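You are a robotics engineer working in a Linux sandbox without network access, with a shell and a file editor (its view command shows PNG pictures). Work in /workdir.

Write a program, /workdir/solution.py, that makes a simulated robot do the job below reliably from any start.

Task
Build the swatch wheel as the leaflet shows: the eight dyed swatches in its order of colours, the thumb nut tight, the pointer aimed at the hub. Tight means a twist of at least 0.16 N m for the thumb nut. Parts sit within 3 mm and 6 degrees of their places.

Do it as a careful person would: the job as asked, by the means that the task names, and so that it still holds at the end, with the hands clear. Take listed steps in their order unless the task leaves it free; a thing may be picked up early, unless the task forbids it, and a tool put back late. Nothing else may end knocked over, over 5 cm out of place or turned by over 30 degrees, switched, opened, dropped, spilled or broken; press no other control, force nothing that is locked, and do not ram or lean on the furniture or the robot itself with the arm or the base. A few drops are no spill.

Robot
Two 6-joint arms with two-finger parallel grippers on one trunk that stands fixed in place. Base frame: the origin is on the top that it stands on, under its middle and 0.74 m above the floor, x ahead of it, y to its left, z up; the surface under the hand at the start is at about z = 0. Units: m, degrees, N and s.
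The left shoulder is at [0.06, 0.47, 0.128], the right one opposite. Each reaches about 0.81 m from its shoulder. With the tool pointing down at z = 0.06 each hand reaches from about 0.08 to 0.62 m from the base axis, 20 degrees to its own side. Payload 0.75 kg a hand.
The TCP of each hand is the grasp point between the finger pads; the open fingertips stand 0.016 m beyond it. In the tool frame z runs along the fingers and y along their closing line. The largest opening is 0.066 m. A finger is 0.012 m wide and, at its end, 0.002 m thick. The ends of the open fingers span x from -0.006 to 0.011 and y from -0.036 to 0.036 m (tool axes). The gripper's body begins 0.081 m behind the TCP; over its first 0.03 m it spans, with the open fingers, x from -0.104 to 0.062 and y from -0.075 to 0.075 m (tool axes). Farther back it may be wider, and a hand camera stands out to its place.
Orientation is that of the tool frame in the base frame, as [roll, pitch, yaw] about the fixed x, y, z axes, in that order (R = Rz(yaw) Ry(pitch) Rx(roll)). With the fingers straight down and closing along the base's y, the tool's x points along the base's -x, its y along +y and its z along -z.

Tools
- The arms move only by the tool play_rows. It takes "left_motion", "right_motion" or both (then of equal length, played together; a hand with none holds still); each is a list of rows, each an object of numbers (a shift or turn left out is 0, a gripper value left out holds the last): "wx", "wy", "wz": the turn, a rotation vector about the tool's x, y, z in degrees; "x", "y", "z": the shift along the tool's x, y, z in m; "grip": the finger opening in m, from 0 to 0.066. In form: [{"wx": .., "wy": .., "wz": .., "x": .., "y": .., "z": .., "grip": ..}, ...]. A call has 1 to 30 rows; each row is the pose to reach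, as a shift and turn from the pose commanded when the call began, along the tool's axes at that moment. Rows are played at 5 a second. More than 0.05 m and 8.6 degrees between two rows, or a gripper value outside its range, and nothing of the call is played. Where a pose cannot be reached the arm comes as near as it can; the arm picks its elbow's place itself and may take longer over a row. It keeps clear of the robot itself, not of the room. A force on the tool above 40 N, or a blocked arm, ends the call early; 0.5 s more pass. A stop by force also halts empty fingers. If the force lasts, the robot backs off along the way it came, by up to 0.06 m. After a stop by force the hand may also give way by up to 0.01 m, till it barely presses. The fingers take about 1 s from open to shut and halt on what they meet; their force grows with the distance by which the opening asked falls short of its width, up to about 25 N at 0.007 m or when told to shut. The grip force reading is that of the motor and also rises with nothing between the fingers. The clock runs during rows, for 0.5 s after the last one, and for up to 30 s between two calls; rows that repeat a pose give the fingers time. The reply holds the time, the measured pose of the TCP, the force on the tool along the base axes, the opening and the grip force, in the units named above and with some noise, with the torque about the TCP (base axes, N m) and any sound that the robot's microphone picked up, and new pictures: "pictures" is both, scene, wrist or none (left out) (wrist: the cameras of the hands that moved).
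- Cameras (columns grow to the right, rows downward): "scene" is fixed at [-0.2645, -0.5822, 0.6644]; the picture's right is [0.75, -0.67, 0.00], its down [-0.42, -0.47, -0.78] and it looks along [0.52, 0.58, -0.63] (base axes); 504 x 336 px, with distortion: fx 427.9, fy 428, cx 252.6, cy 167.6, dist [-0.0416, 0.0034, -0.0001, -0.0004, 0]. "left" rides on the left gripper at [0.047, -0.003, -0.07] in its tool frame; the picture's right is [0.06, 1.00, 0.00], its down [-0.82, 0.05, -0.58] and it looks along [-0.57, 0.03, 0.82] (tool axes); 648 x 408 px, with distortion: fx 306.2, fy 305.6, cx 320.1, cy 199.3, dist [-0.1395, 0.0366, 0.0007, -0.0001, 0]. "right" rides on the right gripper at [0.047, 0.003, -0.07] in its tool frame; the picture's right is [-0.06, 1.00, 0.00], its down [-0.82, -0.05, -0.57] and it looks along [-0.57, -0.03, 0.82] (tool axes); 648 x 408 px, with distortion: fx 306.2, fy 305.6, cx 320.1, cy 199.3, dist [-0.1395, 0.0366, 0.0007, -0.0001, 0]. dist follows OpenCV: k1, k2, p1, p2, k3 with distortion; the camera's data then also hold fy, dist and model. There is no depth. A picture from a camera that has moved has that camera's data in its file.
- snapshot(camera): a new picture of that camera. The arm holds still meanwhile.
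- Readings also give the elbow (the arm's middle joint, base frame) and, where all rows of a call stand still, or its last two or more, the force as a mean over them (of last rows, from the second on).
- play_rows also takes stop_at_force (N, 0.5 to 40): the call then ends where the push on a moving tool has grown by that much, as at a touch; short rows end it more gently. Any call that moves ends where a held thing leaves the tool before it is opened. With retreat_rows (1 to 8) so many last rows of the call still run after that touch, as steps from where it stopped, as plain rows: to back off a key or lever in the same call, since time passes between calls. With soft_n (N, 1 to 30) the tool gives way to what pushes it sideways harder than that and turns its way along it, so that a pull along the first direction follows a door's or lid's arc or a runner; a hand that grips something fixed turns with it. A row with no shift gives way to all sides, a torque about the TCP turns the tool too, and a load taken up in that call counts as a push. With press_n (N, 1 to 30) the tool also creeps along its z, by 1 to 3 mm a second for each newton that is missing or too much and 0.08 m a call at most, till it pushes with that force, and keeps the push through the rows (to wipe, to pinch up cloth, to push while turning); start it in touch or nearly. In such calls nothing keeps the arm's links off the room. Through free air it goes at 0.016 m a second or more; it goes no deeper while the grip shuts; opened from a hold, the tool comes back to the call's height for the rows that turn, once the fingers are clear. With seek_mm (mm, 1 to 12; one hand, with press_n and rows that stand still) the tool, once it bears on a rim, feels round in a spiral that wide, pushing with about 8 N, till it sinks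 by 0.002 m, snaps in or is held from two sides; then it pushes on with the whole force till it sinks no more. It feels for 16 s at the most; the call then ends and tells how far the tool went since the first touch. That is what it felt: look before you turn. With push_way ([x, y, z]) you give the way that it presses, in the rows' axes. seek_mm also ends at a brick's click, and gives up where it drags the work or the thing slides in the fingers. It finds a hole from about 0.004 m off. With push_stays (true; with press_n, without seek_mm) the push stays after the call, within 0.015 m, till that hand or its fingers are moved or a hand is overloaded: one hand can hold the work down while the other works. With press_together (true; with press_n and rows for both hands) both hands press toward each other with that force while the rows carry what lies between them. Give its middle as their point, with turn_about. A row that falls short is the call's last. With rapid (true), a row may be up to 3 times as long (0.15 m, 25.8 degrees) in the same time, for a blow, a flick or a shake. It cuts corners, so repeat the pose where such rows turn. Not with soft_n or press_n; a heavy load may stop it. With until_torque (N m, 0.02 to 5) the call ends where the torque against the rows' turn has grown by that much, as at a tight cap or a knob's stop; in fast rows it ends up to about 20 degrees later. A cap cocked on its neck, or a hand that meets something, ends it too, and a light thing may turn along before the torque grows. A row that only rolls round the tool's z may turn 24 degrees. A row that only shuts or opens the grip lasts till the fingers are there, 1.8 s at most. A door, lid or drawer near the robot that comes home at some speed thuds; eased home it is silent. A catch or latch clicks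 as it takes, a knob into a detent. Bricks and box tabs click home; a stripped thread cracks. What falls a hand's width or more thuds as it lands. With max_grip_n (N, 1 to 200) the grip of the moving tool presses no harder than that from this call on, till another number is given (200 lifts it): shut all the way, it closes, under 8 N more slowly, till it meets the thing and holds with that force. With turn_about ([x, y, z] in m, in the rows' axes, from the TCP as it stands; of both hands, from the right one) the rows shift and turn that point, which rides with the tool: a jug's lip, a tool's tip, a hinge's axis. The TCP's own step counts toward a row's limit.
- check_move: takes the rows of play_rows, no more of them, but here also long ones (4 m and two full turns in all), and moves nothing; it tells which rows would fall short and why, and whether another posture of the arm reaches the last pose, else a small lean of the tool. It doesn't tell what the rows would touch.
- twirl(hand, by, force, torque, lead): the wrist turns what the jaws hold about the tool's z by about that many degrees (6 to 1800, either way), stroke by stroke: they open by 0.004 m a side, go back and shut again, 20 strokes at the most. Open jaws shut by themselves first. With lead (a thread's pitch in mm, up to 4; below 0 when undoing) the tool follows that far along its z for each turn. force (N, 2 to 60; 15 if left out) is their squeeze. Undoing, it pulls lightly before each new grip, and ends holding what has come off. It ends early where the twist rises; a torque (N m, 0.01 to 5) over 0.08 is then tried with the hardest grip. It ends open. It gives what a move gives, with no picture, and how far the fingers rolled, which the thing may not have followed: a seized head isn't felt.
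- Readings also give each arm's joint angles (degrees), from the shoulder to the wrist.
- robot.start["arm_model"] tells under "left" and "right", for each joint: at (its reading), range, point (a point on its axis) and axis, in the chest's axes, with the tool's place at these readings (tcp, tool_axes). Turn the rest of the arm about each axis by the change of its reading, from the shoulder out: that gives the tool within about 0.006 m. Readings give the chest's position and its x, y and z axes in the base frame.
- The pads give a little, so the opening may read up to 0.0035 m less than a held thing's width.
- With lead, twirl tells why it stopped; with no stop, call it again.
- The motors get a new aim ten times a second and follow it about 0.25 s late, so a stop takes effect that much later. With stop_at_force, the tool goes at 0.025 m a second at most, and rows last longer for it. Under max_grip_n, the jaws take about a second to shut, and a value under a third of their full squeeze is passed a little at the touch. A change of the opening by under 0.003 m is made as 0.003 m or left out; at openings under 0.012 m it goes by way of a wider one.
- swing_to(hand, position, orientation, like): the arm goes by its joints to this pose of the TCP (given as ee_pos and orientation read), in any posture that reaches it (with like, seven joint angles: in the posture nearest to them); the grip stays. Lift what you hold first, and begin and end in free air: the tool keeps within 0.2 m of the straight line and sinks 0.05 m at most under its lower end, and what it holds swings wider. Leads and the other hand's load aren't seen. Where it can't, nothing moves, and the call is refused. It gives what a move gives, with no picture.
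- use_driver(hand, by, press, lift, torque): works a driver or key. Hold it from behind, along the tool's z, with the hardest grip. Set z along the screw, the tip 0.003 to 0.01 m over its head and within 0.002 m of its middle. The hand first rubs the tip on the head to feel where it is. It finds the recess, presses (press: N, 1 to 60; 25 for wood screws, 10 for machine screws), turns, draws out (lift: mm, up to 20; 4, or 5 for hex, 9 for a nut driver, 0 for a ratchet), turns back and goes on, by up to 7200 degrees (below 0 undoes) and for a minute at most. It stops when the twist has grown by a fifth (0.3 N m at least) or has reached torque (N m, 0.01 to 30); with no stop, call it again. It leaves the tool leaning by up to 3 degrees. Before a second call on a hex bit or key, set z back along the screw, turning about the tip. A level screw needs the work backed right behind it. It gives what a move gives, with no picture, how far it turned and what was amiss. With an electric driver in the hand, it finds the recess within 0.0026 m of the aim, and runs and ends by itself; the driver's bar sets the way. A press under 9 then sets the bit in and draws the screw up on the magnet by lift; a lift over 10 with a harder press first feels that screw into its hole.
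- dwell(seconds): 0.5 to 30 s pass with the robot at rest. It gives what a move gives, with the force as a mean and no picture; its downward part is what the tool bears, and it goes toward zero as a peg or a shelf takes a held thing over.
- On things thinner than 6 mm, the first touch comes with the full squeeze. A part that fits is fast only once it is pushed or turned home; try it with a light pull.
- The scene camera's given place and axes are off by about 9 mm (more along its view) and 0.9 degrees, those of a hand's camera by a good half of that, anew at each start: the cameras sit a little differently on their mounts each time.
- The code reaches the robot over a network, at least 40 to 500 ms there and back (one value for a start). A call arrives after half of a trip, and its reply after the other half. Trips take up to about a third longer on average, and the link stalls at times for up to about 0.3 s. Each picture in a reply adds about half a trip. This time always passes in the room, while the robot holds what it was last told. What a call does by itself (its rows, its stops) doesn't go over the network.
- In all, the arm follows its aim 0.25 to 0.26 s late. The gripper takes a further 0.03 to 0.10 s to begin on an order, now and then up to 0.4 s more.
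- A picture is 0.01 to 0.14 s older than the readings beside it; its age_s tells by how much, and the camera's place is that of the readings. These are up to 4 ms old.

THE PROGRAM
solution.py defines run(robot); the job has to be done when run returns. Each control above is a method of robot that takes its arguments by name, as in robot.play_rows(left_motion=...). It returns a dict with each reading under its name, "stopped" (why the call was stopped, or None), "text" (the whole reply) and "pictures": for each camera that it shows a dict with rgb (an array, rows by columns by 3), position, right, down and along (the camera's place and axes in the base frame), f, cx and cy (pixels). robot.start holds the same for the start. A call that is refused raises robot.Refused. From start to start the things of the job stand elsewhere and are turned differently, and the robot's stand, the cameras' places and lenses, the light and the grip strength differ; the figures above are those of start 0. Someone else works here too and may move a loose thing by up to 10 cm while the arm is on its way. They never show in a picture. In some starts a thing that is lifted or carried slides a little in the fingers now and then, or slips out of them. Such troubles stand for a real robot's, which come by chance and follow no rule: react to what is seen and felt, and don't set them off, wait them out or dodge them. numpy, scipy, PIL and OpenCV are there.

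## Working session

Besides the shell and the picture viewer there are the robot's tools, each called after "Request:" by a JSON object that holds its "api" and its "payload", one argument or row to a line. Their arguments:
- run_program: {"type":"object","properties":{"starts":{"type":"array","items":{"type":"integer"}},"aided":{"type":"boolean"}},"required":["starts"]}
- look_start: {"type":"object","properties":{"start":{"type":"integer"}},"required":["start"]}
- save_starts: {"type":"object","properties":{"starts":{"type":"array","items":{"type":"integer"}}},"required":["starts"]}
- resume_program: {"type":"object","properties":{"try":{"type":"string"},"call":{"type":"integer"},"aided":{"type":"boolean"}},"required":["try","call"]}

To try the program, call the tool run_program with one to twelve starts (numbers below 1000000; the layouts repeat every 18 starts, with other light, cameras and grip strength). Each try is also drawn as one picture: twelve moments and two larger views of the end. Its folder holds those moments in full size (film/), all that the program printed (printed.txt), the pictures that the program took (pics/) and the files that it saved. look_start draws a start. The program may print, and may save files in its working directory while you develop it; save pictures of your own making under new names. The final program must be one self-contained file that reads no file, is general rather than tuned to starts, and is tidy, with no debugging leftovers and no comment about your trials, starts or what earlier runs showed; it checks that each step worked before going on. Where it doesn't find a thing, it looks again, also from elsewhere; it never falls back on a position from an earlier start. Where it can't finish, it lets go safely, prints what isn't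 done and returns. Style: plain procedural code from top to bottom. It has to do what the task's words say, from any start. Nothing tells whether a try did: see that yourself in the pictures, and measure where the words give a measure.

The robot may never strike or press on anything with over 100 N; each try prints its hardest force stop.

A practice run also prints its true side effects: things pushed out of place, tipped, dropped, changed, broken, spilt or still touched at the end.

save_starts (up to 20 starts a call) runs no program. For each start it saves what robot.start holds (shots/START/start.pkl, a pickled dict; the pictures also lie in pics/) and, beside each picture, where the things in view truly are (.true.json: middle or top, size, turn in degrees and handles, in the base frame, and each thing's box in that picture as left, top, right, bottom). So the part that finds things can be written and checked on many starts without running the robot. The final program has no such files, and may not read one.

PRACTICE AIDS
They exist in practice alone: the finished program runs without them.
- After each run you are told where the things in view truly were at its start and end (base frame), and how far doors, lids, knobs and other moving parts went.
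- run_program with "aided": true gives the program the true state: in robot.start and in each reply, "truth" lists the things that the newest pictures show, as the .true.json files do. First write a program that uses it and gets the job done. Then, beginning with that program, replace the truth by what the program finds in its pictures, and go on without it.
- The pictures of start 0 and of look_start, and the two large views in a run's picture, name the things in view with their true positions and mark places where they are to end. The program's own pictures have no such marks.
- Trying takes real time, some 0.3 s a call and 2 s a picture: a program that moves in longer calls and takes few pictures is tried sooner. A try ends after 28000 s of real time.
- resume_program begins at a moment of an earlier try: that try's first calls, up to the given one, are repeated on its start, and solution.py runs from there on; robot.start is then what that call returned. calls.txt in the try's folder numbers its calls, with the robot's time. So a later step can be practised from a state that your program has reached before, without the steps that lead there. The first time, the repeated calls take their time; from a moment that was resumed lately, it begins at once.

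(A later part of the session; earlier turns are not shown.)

```bash
cd /workdir && cat src/e_room.py src/f_cal.py src/g_find.py
```

```text
# ---------------------------------------------------------------- room to move

MAST = np.array([(*p, z) for z in np.arange(0, 0.3, 0.02) for p in circle(np.interp(z, (0.04, 0.06, 0.12), (0.05, 0.036, 0.022)), 12)])
BOARD_HALF = np.array([0.15, 0.43])
FINGERTIP = 0.0157
HIGH = 0.19
SIGHT = unit(np.array([0.0, -0.22, 1.0]))


def cuboid(xs, ys, zs):
    return np.array([(x, y, z) for x in xs for y in ys for z in zs])


BODY = [cuboid((-0.104, 0.062), (-0.075, 0.075), (-0.081, -0.13)),
        cuboid((0.025, 0.07), (-0.025, 0.025), (-0.06, -0.1)), cuboid((-0.04, 0.04), (-0.04, 0.04), (-0.13, -0.24))]
JAW = np.r_[cuboid((-0.006, 0.011), (0, 0.002), (FINGERTIP,)), cuboid((-0.035, 0.03), (0, 0.042), (-0.081,))]
BODY_PLANES, JAW_PLANES = [hull(block) for block in BODY], hull(JAW)


def downward(azimuth, lean=0.0):
    """Tool axes with the fingers down and the camera's side toward the azimuth, leant about the closing line."""
    return turn((0, 0, azimuth)) @ np.diag([1.0, -1.0, -1.0]) @ turn((0, lean, 0))


def bearing(arm, point):
    return np.arctan2(*(point[:2] - arm['shoulder'][:2])[::-1])


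def on_board(job, points):
    """How far points lie inside the board's outline."""
    return (BOARD_HALF - np.abs(carry(inv(job['board']), points)[..., :2])).min(-1)


def ground(job, points):
    return np.where(on_board(job, points) > -0.002, BOARD, TABLE)


def free_room(job, points):
    """How far points keep from the camera's mast and from the leaflet, which leans back behind the board."""
    x, y, z = carry(inv(job['board']), points).T
    leaflet = np.maximum(BOARD_HALF[0] + 0.02 + 0.5 * z - x, np.abs(y - 0.02) - 0.25)
    return min(np.maximum(leaflet, z - 0.3).min(), norm(points[:, :2]).min() - 0.022)


def obstacles(job, *but):
    """Points on the edges of all parts but those named."""
    points = [carry(T, SHAPE[kind_of(name)]['rough']) for name, T in job['at'].items() if name not in but]
    return np.vstack(points + [MAST])


def clearance(job, T, opening, points):
    """The room left round the hand; the body's counts less, since it needs more."""
    local = carry(inv(T), points[norm(points - T[:3, 3]) < 0.25])
    jaw = np.c_[local[:, 0], np.abs(local[:, 1]) - opening / 2, local[:, 2]]
    body = carry(T, np.vstack(BODY))
    room = [free_room(job, body), body[:, 2].min() - BOARD]
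    room += [(local @ planes[:, :3].T + planes[:, 3]).max(1).min(initial=1) for planes in BODY_PLANES]
    return min(min(room) - 0.006, (jaw @ JAW_PLANES[:, :3].T + JAW_PLANES[:, 3]).max(1).min(initial=1))


def raised(arm, q, height):
    """Joint angles with the tool at least that high, turned up and drawn in where the arm would fall short."""
    T = true_pose(arm, q)
    if T[2, 3] >= height:
        return q
    out = heading(bearing(arm, T[:3, 3]))
    for back in np.arange(0, 0.1, 0.005):
        step = np.r_[(height - T[2, 3]) * UP - 0.5 * back * out, 5 * back * np.cross(out, UP)]
        lifted = joints_for(arm, nudge(T, step))
        if slack(lifted) > 0:
            break
    return np.clip(lifted, JOINT_LOW, JOINT_HIGH)


def route(arm, q, height, rolling):
    """Joint angles that lead up to a height and across to above q, the wrist rolling over that stretch of the way."""
    first, last = raised(arm, arm['q'], height), raised(arm, q, height)
    path = []
    for done in np.linspace(0, 1, 3 + int(np.abs(last - first).max() / 0.14)):
        path.append(raised(arm, first + (last - first) * np.r_[[done] * 5, np.interp(done, rolling, (0, 1))], height))
    return path


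def room_along(job, arm, path):
    name, held = arm['holds'] or (None, None)
    points, room = obstacles(job, name), 1.0
    for T in (true_pose(arm, q) for q in path):
        room = min(room, clearance(job, T, arm['gap'], points))
        if name:
            corners = carry(T @ held, SHAPE[kind_of(name)]['corners'])
            middle = corners.mean(0)
            aside = norm((points - middle)[:, :2]) - norm((corners - middle)[:, :2]).max()
            room = min(room, np.maximum(aside, corners[:, 2].min() - points[:, 2]).min())
    return room


def travel(job, arm, q, grip=None):
    """Takes the tool up, across and down to where the joints have these angles; a part is carried low."""
    if not arm['aim known']:
        swing(job, arm, raised(arm, np.clip(arm['q'], JOINT_LOW, JOINT_HIGH), tool(arm)[2, 3] + 0.02))
    best, room = None, -1
    for height in (0.09, 0.11, 0.13, 0.15, 0.17) * bool(arm['holds']) + (HIGH, HIGH + 0.04):
        for rolling in ((0, 1), (0.5, 1), (0, 0.5), (0.35, 0.65)):
            path = route(arm, q, height, rolling)
            gain = min(room_along(job, arm, path), 0.02) - room
            if gain > 0.002:
                best, room = path, room + gain
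            if room >= 0.018:
                return follow(job, arm, best + [q], 0.04, grip)
    note('  tight travel', room)  #dev
    return follow(job, arm, best + [q], 0.04, grip)


def park(job, arm):
    """Folds the arm up over its own end of the table."""
    place = arm['shoulder'] * (1, 1.04, 0) + (0.27, 0, 0.27)
    q = joints_for(arm, pose(place, downward(np.pi, -20 * DEG)))
    if np.abs(q - arm['q']).max() > 3 * DEG:
        travel(job, arm, q)


def make_way(job, arm):
    park(job, job['left' if arm['hand'] == 'right' else 'right'])


def viewpoint(job, arm, target, roll, distance):
    """Joint angles from which the hand's camera sees a point, with the wrist rolled about that far; or None."""
    way = bearing(arm, target)
    points = obstacles(job)
    for extra in (0, -0.3, 0.3, -0.6, 0.6):
        for lean in np.array([0, 10, 20, -10, 30, 40, 50]) * DEG:
            axes = turn(lean * np.cross(heading(way), UP)) @ downward(way + np.pi + roll + extra)
            T = pose(target - axes @ carry(arm['mount'], distance * SIGHT), axes)
            q = joints_for(arm, T)
            if slack(q) > 2 * DEG and T[2, 3] > 0.06 and clearance(job, T, OPEN, points) > 0.02:
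                return q
    return None


def look_at(job, arm, target, roll, distance):
    q = viewpoint(job, arm, np.asarray(target, float), roll, distance)
    if q is None:
        return None
    make_way(job, arm)
    travel(job, arm, q, grip=OPEN)
    return look(job, arm)


# ---------------------------------------------------------------- calibration

# How far off the joints' readings, the arm's foot and the camera's seat on the hand may be.
ARM_DOUBT = np.r_[np.array([0.4, 0.4, 0.4, 1.5, 1.5, 1.5]) * DEG, [0.003] * 3, [0.35 * DEG] * 3,
                  [0.005] * 3, [0.3 * DEG] * 3]
SIGHTING_DOUBT = np.array([0.0002] * 3 + [0.15 * DEG] * 3)


def find_mount(arm, views):
    """Finds how the camera sits on the hand from where the dark fingers stand in its pictures."""
    views = [dict(view, camera=arm['mount'], blinds=[]) for view in views]
    fingers = [(view, FINGER[side], pose((0, side * view['gap'] / 2, 0))) for view in views for side in FINGER]
    shifts = cuboid(*[np.arange(-13.5, 14, 1.5) * 0.001] * 3)
    score = 0
    for view, shape, T in fingers:
        edges = visible_edges(view, shape, T, [])[::2]
        normal, light = edge_pixels(view, edges, T)[1], view['soft'].max(2)
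        at = project(view, carry(inv(arm['mount']), carry(T, edges[:, :3]) - shifts[:, None]))
        score += np.clip(sample(light, at + 4 * normal) - sample(light, at - 4 * normal), -40, 40).sum(1)
    step = np.r_[shifts[score.argmax()], 0, 0, 0]
    for reach in (10, 8, 6, 4, 3, 2, 2):
        weight = np.diag(ARM_DOUBT[12:] ** -2)
        pull = weight @ step
        for view, shape, T in fingers:
            view['camera'] = nudge(arm['mount'], step)
            edges = visible_edges(view, shape, T, [])
            pixels, normal, contrast = match_edges(view, edges, T, reach)
            error, slope = edge_errors(view, edges[:, :3], T, pixels, normal)
            slope = -slope @ lever(view['camera'], T)
            weighed = slope.T * np.minimum(contrast / 25, 1) / (1 + (4 * error / reach) ** 2)
            weight, pull = weight + weighed @ slope, pull + weighed @ error
        step = step - np.linalg.solve(weight, pull)
    arm['error'][12:], arm['mount found'] = step, (step, weight)


def lever(origin, T):
    """Turns a nudge of origin into the nudge of a pose T that rides with it."""
    A = np.eye(6)
    A[:3, 3:] = np.cross(np.eye(3), T[:3, 3] - origin[:3, 3]).T
    return A


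def record(view, name, found):
    """Keeps a fitted part with its view, in the camera's axes."""
    B = np.kron(np.eye(2), view['camera'][:3, :3])
    spread = np.linalg.inv(B.T @ found['weight'] @ B + np.eye(6)) * 2 + np.diag(SIGHTING_DOUBT ** 2)
    view['seen'][name] = (inv(view['camera']) @ found['pose'], np.linalg.inv(spread))


def adjust(job, views):
    """Solves for the errors of both arms and the poses of the parts that agree best with all sightings."""
    names = sorted({name for view in views for name in view['seen']})
    arms = {hand: 18 * i + np.arange(18) for i, hand in enumerate(HANDS)}
    parts = {name: 36 + 6 * i + np.arange(6) for i, name in enumerate(names)}
    for loose in (1e4, 300, 30, 10, 10):
        terms = []
        for hand in HANDS:
            error, (mount, weight) = job[hand]['error'], job[hand]['mount found']
            terms.append((arms[hand][:12], np.eye(12), np.diag(ARM_DOUBT[:12] ** -2), error[:12]))
            terms.append((arms[hand][12:], np.eye(6), weight, error[12:] - mount))
        for name in names:
            T = job['at'][name]
            error = np.r_[T[2, 3] - BOARD, np.cross(UP, T[:3, 2])[:2]]
            weight = np.diag(np.array([0.0002, 0.1 * DEG, 0.1 * DEG]) ** -2) * (name == 'stand' or name in job['level'])
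            terms.append((parts[name], np.eye(6)[2:5], weight, error))
            terms.append((parts[name], np.eye(6), np.eye(6), np.zeros(6)))
        for view in views:
            arm = job[view['hand']]
            camera = aim_view(arm, view)['camera']
            moved = [aim_view(dict(arm, error=arm['error'] + step), dict(view))['camera'] for step in np.eye(18) * 1e-5]
            slope = np.array([offset(other, camera) for other in moved]).T / 1e-5
            B = np.kron(np.eye(2), camera[:3, :3])
            for name, (local, weight) in view['seen'].items():
                T, weight = camera @ local, B @ weight @ B.T
                spin = yaw_of(inv(T) @ job['at'][name])
                error = offset(T @ flat(0, 0, 0, spin * (abs(spin) > 15 * DEG)), job['at'][name])
                terms.append((np.r_[arms[view['hand']], parts[name]], np.c_[lever(camera, T) @ slope, -np.eye(6)],
                              weight / (1 + error @ weight @ error / (6 * loose)), error))
        H, g = np.zeros((36 + 6 * len(names),) * 2), np.zeros(36 + 6 * len(names))
        for where, slope, weight, error in terms:
            H[np.ix_(where, where)] += slope.T @ weight @ slope
            g[where] += slope.T @ weight @ error
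        step = -np.linalg.solve(H, g)
        for hand in HANDS:
            job[hand]['error'] += step[arms[hand]]
        for name in names:
            job['at'][name] = nudge(job['at'][name], step[parts[name]])
    for view in views:
        aim_view(job[view['hand']], view)


# ---------------------------------------------------------------- finding the parts

# Ranges of hue (degrees), saturation and brightness, each taken against the grey of the board.
COLOUR = {'stand': (-180, 180, 0, 0.2, -2, -0.18), 'spacer': (-180, 180, 0, 0.25, -2, -0.28),
          'collar': (-180, 180, 0, 0.2, 0.18, 2), 'board': (-180, 180, 0, 0.1, -0.2, 0.2),
          'cover': (-14, 4, 0.25, 0.65, -2, -0.15), 'wheel': (-3, 16, 0.2, 0.55, -0.3, 2),
          'nut': (12, 36, 0.22, 2, -2, 2), 'pointer': (2, 36, 0.47, 2, -2, 2),
          'green': (50, 100, 0.3, 2, -2, 2), 'yellow': (17, 40, 0.3, 2, -0.4, 2), 'orange': (-4, 14, 0.45, 2, -0.5, 2),
          'red': (-40, -14, 0.5, 2, -2, 2), 'pink': (-80, -45, 0.22, 2, -2, 2), 'purple': (-135, -88, 0.3, 2, -2, 2),
          'blue': (-195, -150, 0.3, 2, -2, 2), 'teal': (125, 162, 0.35, 2, -2, 2)}
# A point of each shape where its colour shows, and the turn that brings the shape back onto itself.
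MARK = {'stand': (0, 0, 0.016), 'collar': (0.012, 0, 0.02), 'wheel': (0.05, 0, 0.007), 'swatch': (0, 0, 0.017),
        'cover': (0.012, 0, 0.017), 'spacer': (0.007, 0, 0.009), 'nut': (0.01, 0, 0.016), 'pointer': (-0.015, 0, 0.066)}
PERIOD = {'stand': 360, 'wheel': 45, 'swatch': 360, 'pointer': 360}
LEAFLET = {'solids': [hull(np.r_[cuboid((0.165, 0.5), (-0.26, 0.3), (0,)), cuboid((0.305, 0.5), (-0.26, 0.3), (0.28,))])]}
SLAB = {'solids': [hull(cuboid((-0.148, 0.148), (-0.428, 0.428), (0, BOARD - 0.004)))]}
NEAR = np.array([0.003] * 3 + [3 * DEG] * 3)
LEVEL = np.array([0.004, 0.004, 0.0004, 0.3 * DEG, 0.3 * DEG, 8 * DEG])
LOOSE = np.array([0.006] * 3 + [12 * DEG] * 3)


def pixels_of(view, points):
    return project(view, carry(inv(view['camera']), points))


def others_than(job, *names):
    return [(SLAB, job['board'])] + [(SHAPE[kind_of(name)], T) for name, T in job['at'].items() if name not in names]


def study(job, view):
    """Adds to a view which pixels the fingers leave free, its colours, and its edges in eight directions."""
    if 'free' in view:
        return
    rows, columns = view['rgb'].shape[:2]
    grid = np.stack(np.meshgrid(np.arange(1.5, columns, 4), np.arange(1.5, rows, 4)), -1)
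    free = in_sight(view, view['camera'][:3, 3] + 0.2 * rays(view, grid), []).reshape(grid.shape[:2])
    view['free'] = cv2.resize(cv2.erode(free.astype(np.uint8), np.ones((3, 3))), (columns, rows)).astype(bool)
    arm = job[view['hand']]
    spots = carry(job['board'], cuboid(np.arange(-0.09, 0.1, 0.01), np.arange(-0.37, 0.38, 0.01), (BOARD,)))
    spots = spots[in_sight(view, spots, others_than(job)) & (norm(spots - view['camera'][:3, 3]) < 0.5)]
    if len(spots) > 60 or 'grey' not in arm:
        colours = sample(view['soft'], pixels_of(view, spots)[:, None])[:, 0]
        tinge = np.ptp(colours, axis=1) / colours.mean(1)
        arm['grey'] = np.percentile(colours[tinge <= np.percentile(tinge, 60)], 60, axis=0)
    red, green, blue = np.log((view['soft'] + 15) / (arm['grey'] + 15)).astype(np.float32).transpose(2, 0, 1)
    warm, leafy = (red - blue) / 2 ** 0.5, (2 * green - red - blue) / 6 ** 0.5
    view['tint'] = np.arctan2(leafy, warm) / DEG, np.hypot(warm, leafy), (red + green + blue) / 3
    smooth = cv2.GaussianBlur(view['soft'], (0, 0), 1.0)
    across, down = cv2.Sobel(smooth, -1, 1, 0) / 8, cv2.Sobel(smooth, -1, 0, 1) / 8
    slopes = np.array([norm(across * np.cos(a) + down * np.sin(a)) for a in np.arange(8) * np.pi / 8], np.float32)
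    slopes = np.maximum(slopes - np.roll(slopes, 4, 0), 0) * view['free']
    view['slopes'] = np.array([cv2.GaussianBlur(cv2.dilate(s / (s + 4), np.ones((3, 3))), (0, 0), 1.0) for s in slopes])


def coloured(view, name):
    hue, saturation, light = view['tint']
    h0, h1, s0, s1, l0, l1 = COLOUR[name]
    return view['free'] & ((hue - h0) % 360 <= h1 - h0) & (saturation >= s0) & (saturation < s1) & (light > l0) & (light < l1)


def find_board(job, views):
    """Lays the board's outline where it has most grey within it and most wood round it."""
    cell = 0.0025
    field = np.stack(np.meshgrid(np.arange(0, 0.7, cell), np.arange(-0.7, 0.7, cell), [BOARD], indexing='ij'), -1)[:, :, 0]
    votes = np.zeros(field.shape[:2])
    for view in views:
        study(job, view)
        local = carry(inv(view['camera']), field)
        pixels = project(view, local)
        vote = sample(coloured(view, 'board').astype(np.float32) - coloured(view, 'wheel'), pixels)
        votes += vote * (inside(view, pixels) & (local[..., 2] > 0.05) & (norm(local) < 0.55))
    span = np.stack(np.meshgrid(np.arange(-100, 101), np.arange(-200, 201), [0], indexing='ij'), -1)[:, :, 0] * cell
    best = -np.inf
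    for yaw in np.arange(-10, 10.1, 0.5) * DEG:
        depth = on_board({'board': flat(0, 0, 0, yaw)}, span)
        score = cv2.filter2D(np.clip(votes, -1, 1), -1, np.sign(depth) * (depth > -0.02), borderType=cv2.BORDER_CONSTANT)
        if score.max() > best:
            best, job['board'] = score.max(), flat(*field.reshape(-1, 3)[score.argmax(), :2], 0, yaw)


def faces_of(kind):
    """A pose for each face on which a shape may rest on a level top at z = 0."""
    turns = [(0, 0, 0)] + [(np.pi / 2, 0, 0), (-np.pi / 2, 0, 0), (0, np.pi / 2, 0)] * (kind == 'pointer')
    return [pose(-(SHAPE[kind]['corners'] @ turn(vector)[2]).min() * UP, turn(vector)) for vector in turns]


def resting_ways(kind):
    yaws = np.arange(0, PERIOD.get(kind, 1), 5 if kind == 'wheel' else 10) * DEG
    return [flat(0, 0, 0, yaw) @ face for face in faces_of(kind) for yaw in yaws]


def resting_face(name, T):
    return min(faces_of(kind_of(name)), key=lambda face: tilt_of(T @ inv(face)))


def levelled(job, name, T):
    """The pose flat on the board or the table that is next to T, or None."""
    corners, face = SHAPE[kind_of(name)]['corners'], resting_face(name, T)
    middle = carry(T, corners.mean(0))
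    level = flat(0, 0, ground(job, middle), yaw_of(T @ inv(face))) @ face
    shift = middle - carry(level, corners.mean(0))
    return flat(*shift[:2], 0) @ level if abs(shift[2]) < 0.008 else None


def best_place(view, shape, places, way):
    """The one among the places where the edges of a shape, turned that way, show best; with a score."""
    middle = pose(np.median(places, 0)) @ way
    edges = visible_edges(dict(view, blinds=[], margin=-300), shape, middle, [])
    if len(edges) < 12:
        return 0.0, middle
    edges = edges[::1 + len(edges) // 90]
    normal = edge_pixels(view, edges, middle)[1]
    direction = np.round(np.arctan2(normal[:, 1], normal[:, 0]) / (np.pi / 8)).astype(int) % 8
    pixels = pixels_of(view, places[:, None] + carry(way, edges[:, :3])).round().astype(int)
    x, y = np.clip(pixels, 0, np.array(view['free'].shape[::-1]) - 1).transpose(2, 0, 1)
    score = view['slopes'][direction, y, x].sum(1) / (view['free'][y, x].sum(1) + 0.3 * len(edges))
    return score.max(), pose(places[score.argmax()]) @ way


def seek(job, view, name, heights=None):
    """Looks for a part anywhere in a view; gives the best fit, or None."""
    study(job, view)
    kind, eye = kind_of(name), view['camera'][:3, 3]
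    shape, others = SHAPE[kind], others_than(job, name)
    mask = coloured(view, name)
    if kind == 'stand':
        mask = cv2.GaussianBlur(mask + 0.6 * ~view['free'], (0, 0), 25) > 0.75
    _, labels, boxes, _ = cv2.connectedComponentsWithStats(mask.astype(np.uint8))
    guesses, patches = [], 0
    for label in 1 + np.argsort(-boxes[1:, 4])[:25]:
        stride = 1 + np.searchsorted((150, 2500, 20000), boxes[label, 4])
        pixels = np.argwhere(labels[::stride, ::stride] == label)[:, ::-1] * stride
        if len(pixels) < 8 or patches == 4:
            break
        spots = on_level(view, pixels, BOARD)
        near = (norm(spots - eye) < 0.5) & (on_board(job, spots) > (-0.03 if kind in ('stand', 'wheel') else -0.2))
        near[near] = in_sight(view, spots[near], others + [(LEAFLET, job['board'])])
        if near.sum() < max(8, 0.1 * len(pixels)):
            continue
        patches += 1
        for way in resting_ways(kind):
            mark = carry(way, MARK[kind])
            for height in heights or (BOARD, TABLE):
                places = on_level(view, pixels[near], height + mark[2]) - mark
                inward = on_board(job, carry(way, (0, 0, 0.03)) + places)
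                places = places if heights else places[inward > -0.02 if height == BOARD else inward < 0.01]
                if len(places):
                    guesses.append(best_place(view, shape, places, way))
    guesses.sort(key=lambda guess: -guess[0])
    fits = [fit([view], shape, T, LOOSE if heights else LEVEL, others, (6, 4, 3, 2)) for score, T in guesses[:6] if score > 0.15]
    if fits and max(map(merit, fits)) < 0.7 and kind != 'pointer':
        fits += [fit([view], shape, T, LOOSE, others, (8, 6, 5, 4, 3, 2, 2)) for _, T in guesses[:3]]
    return max(fits, key=merit, default=None)


def merit(found):
    return found['share'] * found['count'] / (found['count'] + 20)


def close_to(views, T):
    return [view for view in views if norm(T[:3, 3] - view['camera'][:3, 3]) < 0.45]


def refit(job, views, name, T, doubt=NEAR, reaches=(10, 7, 5, 3, 2)):
    """Fits a part in views, starting from about where it is."""
    return fit(close_to(views, T), SHAPE[kind_of(name)], T, doubt, others_than(job, name), reaches)


def locate(job, views, name, T, doubt=NEAR):
    """Fits a loose part, as lying flat unless it clearly doesn't."""
    found = refit(job, views, name, T, doubt)
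    level = levelled(job, name, found['pose'])
    if level is None:
        return found
    lying = refit(job, views, name, level, LEVEL, (6, 4, 3, 2))
    depth = on_board(job, carry(lying['pose'], SHAPE[kind_of(name)]['corners'].mean(0)))
    return lying if lying['share'] > found['share'] - (0.15 if abs(depth) > 0.015 else 0.03) else found


def find(job, views, name, heights=None):
    """Looks for a part in views and keeps the pose that most of them bear out; tells whether there is one."""
    best = 12
    for view in views:
        found = seek(job, view, name, heights)
        if found is None or found['share'] < 0.55:
            continue
        T = locate(job, views, name, found['pose'], LOOSE)['pose']
        fits = [refit(job, [other], name, T, NEAR / 3, (4, 3, 2)) for other in views]
        support = sum((each['share'] - 0.5) * min(each['count'], 100) for each in fits)
        if support > best:
            best, job['at'][name] = support, T
        if best > 70:
            break
    return best > 12
```

```bash
cd /workdir && cat src/h_survey.py src/i_plan.py src/k_job.py dev.py x3.py
```

```text
# ---------------------------------------------------------------- the first look round

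# For each hand: the wrist's roll and the distance of its looks at the stand; a spot, a roll and a distance for the rest.
STAND_LOOKS = {'left': [(100, 0.26), (-110, 0.26), (155, 0.24)], 'right': [(80, 0.28), (-80, 0.28)]}
FIELD_LOOKS = {'left': [((0.3, 0.42), 20, 0.34), ((0.28, 0.36), -120, 0.3), ((0.18, 0.17), -60, 0.32),
                        ((0.44, 0.1), 40, 0.3), ((0.22, 0.04), -30, 0.32)],
               'right': [((0.22, -0.13), 30, 0.32), ((0.44, -0.14), -40, 0.32), ((0.22, -0.34), -120, 0.32),
                         ((0.44, -0.36), 110, 0.32), ((0.34, -0.24), 155, 0.3), ((0.45, -0.38), -10, 0.3)]}


class Trouble(Exception):
    """A step that cannot be done."""


def sight_stand(job, view):
    """Seeks the stand in a view of an arm whose errors are not yet known."""
    found = seek(job, view, 'stand', heights=(BOARD - 0.018, BOARD, BOARD + 0.018))
    if found is None or found['share'] < 0.55 or found['count'] < 120:
        return False
    record(view, 'stand', found)
    if found['weight'][5, 5] > job.get('stand turn', 0):
        job['at']['stand'], job['stand turn'] = found['pose'], found['weight'][5, 5]
    return True


def tour(job, arm):
    """Takes an arm round the stand and its half of the field; gives the pictures."""
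    views = []
    for shift in (0, 0.12, -0.12, 0.24, -0.24):
        middle = job['at'].get('stand', job['board'])[:3, 3] + (0, shift, 0.02)
        view = look_at(job, arm, middle, 0, 0.3)
        if view is None:
            continue
        if 'mount found' not in arm:
            arm['finger views'] = []
            for opening in (0.036, 0.014):
                set_grip(job, arm, opening)
                arm['finger views'].append(look(job, arm))
            find_mount(arm, [view] + arm['finger views'])
        views.append(aim_view(arm, view))
        if sight_stand(job, view):
            break
    else:
        raise Trouble('the stand is not in sight')
    for roll, distance in STAND_LOOKS[arm['hand']]:
        view = look_at(job, arm, job['at']['stand'][:3, 3] + 0.02 * UP, roll * DEG, distance)
        if view is not None:
            sight_stand(job, view)
            views.append(view)
    views += [look_at(job, arm, (*spot, 0.02), roll * DEG, distance) for spot, roll, distance in FIELD_LOOKS[arm['hand']]]
    return [view for view in views if view is not None]


def calibrate(job, views):
    """Finds the arms' errors, the board and the parts from the pictures of both tours."""
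    for hand in HANDS:
        find_mount(job[hand], job[hand].pop('finger views') + [view for view in views if view['hand'] == hand])
    adjust(job, views)
    find_board(job, views)
    for names in (PARTS[2:-3], [], PARTS[1:]):
        for name in names:
            if name not in job['at']:
                find(job, sorted(views, key=lambda view: (view['hand'] == 'left') == (name in POCKET or name == 'pointer')), name)
        for view in views:
            view['seen'] = {}
            for name, T in job['at'].items():
                found = refit(job, [view], name, T, NEAR / 2, (7, 4, 3, 2))
                if found['share'] > 0.55 and found['count'] > 30 and name != 'pointer':
                    record(view, name, found)
        job['level'] = {name for name, T in job['at'].items() if tilt_of(T) < 3 * DEG and abs(T[2, 3] - BOARD) < 0.003}
        adjust(job, views)
    find_board(job, views)
    for name, T in job['at'].items():
        job['at'][name] = locate(job, views, name, T)['pose']


def survey(job):
    for hand in HANDS:
        swing(job, job[hand], raised(job[hand], np.clip(job[hand]['q'], JOINT_LOW, JOINT_HIGH), 0.24))
    calibrate(job, [view for hand in HANDS for view in tour(job, job[hand])])


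# ---------------------------------------------------------------- choosing grips

# Width of each part between the fingers, and how high over its underside their tips are set.
GRIP = {'collar': (0.040, 0.004), 'wheel': (0.0316, 0.010), 'swatch': (0.054, 0.007), 'cover': (0.0354, 0.007),
        'spacer': (0.022, 0.0018), 'nut': (0.0314, 0.003), 'pointer': (0.014, 0.044)}
ROUND = ('collar', 'cover', 'spacer', 'nut')
# How far the fingers may lean against a part's axis when it goes into its place; the nut is turned about their line.
STEEPEST = {'nut': 0, 'wheel': 10, 'swatch': 20, 'pointer': 30}
PAD = np.array([0.0005, 0.0, FINGERTIP - 0.005])
HOVER = 0.04


def opening_for(name, spare=0.016):
    return min(GRIP[kind_of(name)][0] + spare, OPEN)


def entry_of(name):
    """How high over its place a part begins to fit."""
    return {'swatch': 0.007, 'pointer': 0.0256 - SEAT['pointer']}.get(kind_of(name)) or AXLE_TOP - SEAT[name]


def hover_over(name):
    return max(entry_of(name) + 0.014, 0.028)


def grip_pose(name, azimuth, lean):
    """The tool's pose in the axes of a part that it grips."""
    axes = downward(azimuth, lean)
    height = GRIP[kind_of(name)][1] + 0.005 * np.cos(lean) + 0.007 * abs(np.sin(lean))
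    return pose(height * UP - axes @ PAD, axes)


def grips(name, steepest):
    kind = kind_of(name)
    azimuths = {'swatch': (90, 270), 'pointer': (0, 90, 180, 270)}.get(kind, range(0, 360, 15))
    return [grip_pose(name, azimuth * DEG, lean * DEG) for azimuth in azimuths for lean in range(-steepest, steepest + 1, 10)]


def over_ground(job, P, G, opening):
    """The grip, moved up the part's axis as far as the fingertips need to clear the ground; or None."""
    tips = cuboid((-0.006, 0.011), (-opening / 2 - 0.002, 0, opening / 2 + 0.002), (FINGERTIP,))
    for rise in np.arange(0, 0.0071, 0.001):
        lifted = pose(rise * P[2, :3]) @ G
        points = carry(P @ lifted, tips)
        if (points[:, 2] - ground(job, points)).min() > 0.001:
            return lifted
    return None


def strain(job, arm, T, rise, opening, points):
    """What it costs an arm to have its tool at T and come there from that far above; infinite where it can't."""
    spare = min(slack(joints_for(arm, pose(height * UP) @ T)) for height in (0, rise))
    if spare < 1.5 * DEG:
        return np.inf
    room = clearance(job, T, opening, points)
    if room < 0.0008:
        return np.inf
    return 0.002 / room + 2 * DEG / spare + (np.arccos(-T[2, 2]) / (15 * DEG)) ** 2


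def spins(name, goal):
    """The poses in which a part may be put in place of this one."""
    step = 45 if name == 'wheel' else 15 if name in ROUND else 360
    return [goal @ flat(0, 0, 0, spin * DEG) for spin in range(0, 360, step)]


def best_goal(job, arm, name, G, goals, points):
    """Among (pose, rise, cost), the cheapest place to take a part to in this grip: gives its cost and pose."""
    return min(((cost + strain(job, arm, P @ G, rise, opening_for(name, 0.008), points), P)
                for goal, rise, cost in goals for P in spins(name, goal)), key=lambda option: option[0])


def picks(job, name, P, options):
    """The ways to grip a part at P, as (cost, arm, grip), the cheapest first."""
    points, opening = obstacles(job, name), opening_for(name)
    options = [over_ground(job, P, G, opening) for G in options if (P @ G)[2, 2] < -0.55]
    ways = [(strain(job, job[hand], P @ G, HOVER, opening, points), job[hand], G)
            for hand in HANDS for G in options if G is not None]
    return sorted((way for way in ways if way[0] < np.inf), key=lambda way: way[0])


def plan(job, name, ways, goals):
    """The cheapest move (cost, arm, grip, goal) from one of the ways to grip a part to one of the goals, or None."""
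    points, known, best = obstacles(job, name), {}, (np.inf,)
    for cost, arm, G in ways:
        if cost >= best[0] or not goals:
            break
        key = (arm['hand'], *G[2, :3].round(3)) if name in ROUND else len(known)
        if key not in known:
            known[key] = best_goal(job, arm, name, G, goals, points)
        if cost + known[key][0] < best[0]:
            best = (cost + known[key][0], arm, G, known[key][1])
    return best if len(best) > 1 else None


def last_move(job, name, P, goal):
    """The move that takes a part from P into its place."""
    options = grips(name, STEEPEST.get(kind_of(name), 40))
    if name == 'pointer':
        options = [G for G in options if abs(G[1, 1]) > 0.9]
    return plan(job, name, picks(job, name, P, options), [(goal, hover_over(name), 0)])


def free_spots(job, name):
    """Level spots with room to set a part down, the nearest to it first."""
    radius = SHAPE[kind_of(name)]['radius']
    spots, points = cuboid(np.arange(0.16, 0.47, 0.02), np.arange(-0.4, 0.41, 0.02), (0,)), obstacles(job, name)
    room = np.array([norm((points - spot)[:, :2]).min() for spot in spots])
    room = np.minimum(room, norm((spots - job['at']['stand'][:3, 3])[:, :2]) - SHAPE['wheel']['radius'])
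    spots = spots[(room > radius + (0.04 if name == 'pointer' else 0.022)) & (np.abs(on_board(job, spots)) > radius + 0.01)]
    chosen = []
    for spot in spots[np.argsort(norm(spots - job['at'][name][:3, 3]))]:
        if all(norm(spot - other) > 0.05 for other in chosen):
            chosen.append(spot)
    return [spot + ground(job, spot) * UP for spot in chosen]


def move_aside(job, name, face, options, onward):
    """The move that sets a part down on a face, at a spot from which onward(pose) knows a cheap way on."""
    ways, goals = picks(job, name, job['at'][name], options), []
    for spot in free_spots(job, name) * bool(ways):
        poses = [flat(*spot, yaw * DEG) @ face for yaw in range(0, PERIOD.get(kind_of(name), 1), 30)]
        move = plan(job, name, ways, [(P, HOVER, then[0]) for P in poses for then in [onward(P)] if then])
        goals += [move] * bool(move)
        if len(goals) == 4:
            break
    return min(goals, key=lambda move: move[0], default=None)


def staging_move(job, name, goal):
    """For a part that can't go straight into its place, the move that brings it nearer to that."""
    move = move_aside(job, name, np.eye(4), grips(name, 50), lambda P: last_move(job, name, P, goal))
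    if move or name != 'pointer':
        return move
    return move_aside(job, name, resting_face(name, job['at'][name]), grips(name, 110),
                      lambda P: next(iter(picks(job, name, P, grips(name, 50))), None))


# ---------------------------------------------------------------- the job

def handy_yaw(job, name):
    """The wheel's yaw at which the pockets of this swatch and the next two face the right arm."""
    return bearing(job['right'], job['at']['stand'][:3, 3]) + np.pi - (POCKET[name] + 1) * np.pi / 4


def offer_pocket(job, name):
    """Turns the wheel if a swatch is hard to put in as it stands."""
    trial = dict(job, at=dict(job['at']))
    move_base(trial, flat(*job['at']['wheel'][:3, 3], handy_yaw(job, name)))
    now, then = (last_move(each, name, job['at'][name], seat(each, name)) for each in (job, trial))
    if not now or then and now[0] > then[0] + 1:
        turn_wheel(job, handy_yaw(job, name))


def mount(job, name):
    """Brings a part into its place, by way of a free spot where one grip won't do."""
    for attempt in range(9):
        if name not in job['at']:
            search(job, name)
        if name in POCKET:
            offer_pocket(job, name)
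        direct = last_move(job, name, job['at'][name], seat(job, name))
        move = direct or staging_move(job, name, seat(job, name))
        if not move:
            raise Trouble(f'no hand can take the {name}')
        _, arm, G, goal = move
        if not pick(job, arm, name, G):
            continue
        if not direct:
            set_down(job, arm, goal)
        elif insert(job, arm):
            job['placed'].append(name)
            if name == 'wheel':
                T = job['at'][name]
                move_base(job, flat(*T[:3, 3], job['wheel yaw'] + wrap(yaw_of(T) - job['wheel yaw'], np.pi / 4)))
            say_truth(name)  #dev
            checkpoint(job, name)  #dev
            return
        if arm['holds']:
            raise Trouble('stuck with it')
    raise Trouble(f'the {name} would not go into its place')


import pickle, time, traceback, sys, os
class Tap:
    def __init__(s, r):
        s.r=r; s.Refused=r.Refused; s.start=r.start; s.log=[]; s.n=0; s.rec('start',{},r.start); s.truth={}; s.tr(r.start)
    def tr(s,q):
        for t in q.get('truth') or []: s.truth[t['name'].replace(' swatch','').replace('wheel stand','stand').replace('pointer post','pointer').split()[-1]]=t
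    def rec(s,name,kw,r):
        q=dict(r); q['call']=(name,kw); q['pictures']={c:dict(p,rgb=cv2.imencode('.png',p['rgb'])[1]) for c,p in (r.get('pictures') or {}).items()}; s.log.append(q)
    def __getattr__(s,name):
        def f(**kw):
            s.n+=1
            try: r=getattr(s.r,name)(**kw)
            except s.Refused as e:
                s.log.append(dict(call=(name,kw),refused=str(e),pictures={})); note('REFUSED',name,e); raise
            s.rec(name,kw,r); s.tr(r)
            extra=[l for l in r['text'].split('\n') if not l.startswith(('left_','right_','chest ','time:','pictures','left joints allow','right joints allow','truth','taken'))]
            if extra or r.get('stopped'): note('  TEXT',name,r.get('stopped'),' | '.join(extra)[:500])
            return r
        return f
TAP=None; OUT=[]
def note(*a):
    with np.printoptions(precision=2,suppress=True,linewidth=200):
        OUT.append(f"[{TAP.n} {next((q['time'] for q in TAP.log[::-1] if 'time' in q),0):.0f}s] "+' '.join(f'{x:.2f}' if isinstance(x,float) else str(x) for x in a))
def mm(v): return np.asarray(v)*([1e3]*3+[57.3]*3)[:len(v)]
def truth_pose(name):
    t=TAP.truth[name]; a=t['yaw']*DEG; c=np.array(t['centre'])+heading(a)*{'stand':-0.032,'pointer':0.0145}.get(name,0)
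    return flat(c[0],c[1],c[2]-t['size'][2]/2,a)
def say_truth(name):
    t=TAP.truth.get(name); note('   truth',name,t and (t['centre'],t['yaw'],t['tilt'],t['foot_top_z']),t and {k:v for k,v in t.items() if k not in('name','centre','size','yaw','tilt','foot_top_z','box')} or '')
def checkpoint(job,tag):
    pickle.dump({k:v for k,v in job.items() if k!='robot'},open(f'ck_{tag}.pkl','wb')); note('CHECKPOINT',tag,'call',TAP.n)
def restore(robot,path):
    job=pickle.load(open(path,'rb')); job['robot']=robot; take_in(job,robot.start); return job
def dev_run(robot,body):
    global TAP
    TAP=Tap(robot); OUT.clear(); t0=time.time(); c0=time.process_time()
    try: body(TAP)
    except Exception: note(traceback.format_exc()); print('EXC',traceback.format_exc().split('\n')[-2][:100])
    finally:
        note('real',time.time()-t0,'cpu',time.process_time()-c0)
        pickle.dump(TAP.log,open('log.pkl','wb')); open('notes.txt','w').write('\n'.join(OUT)+'\n')
def body(robot):
    job=restore(robot,'/workdir/runs/009_start0/ck_wheel.pkl'); job['last seen']={}; job['placed']=['collar','wheel']
    job['wheel yaw']=handy_yaw(job,'green'); T=job['at']['wheel']
    move_base(job, flat(*T[:3, 3], job['wheel yaw'] + wrap(yaw_of(T) - job['wheel yaw'], np.pi / 4)))
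    for name in POCKET: mount(job,name)
    turn_wheel(job,yaw_of(job['at']['stand'])); checkpoint(job,'turned')
    for name in ('cover','spacer'): mount(job,name)
def run(robot): dev_run(robot,body)
```

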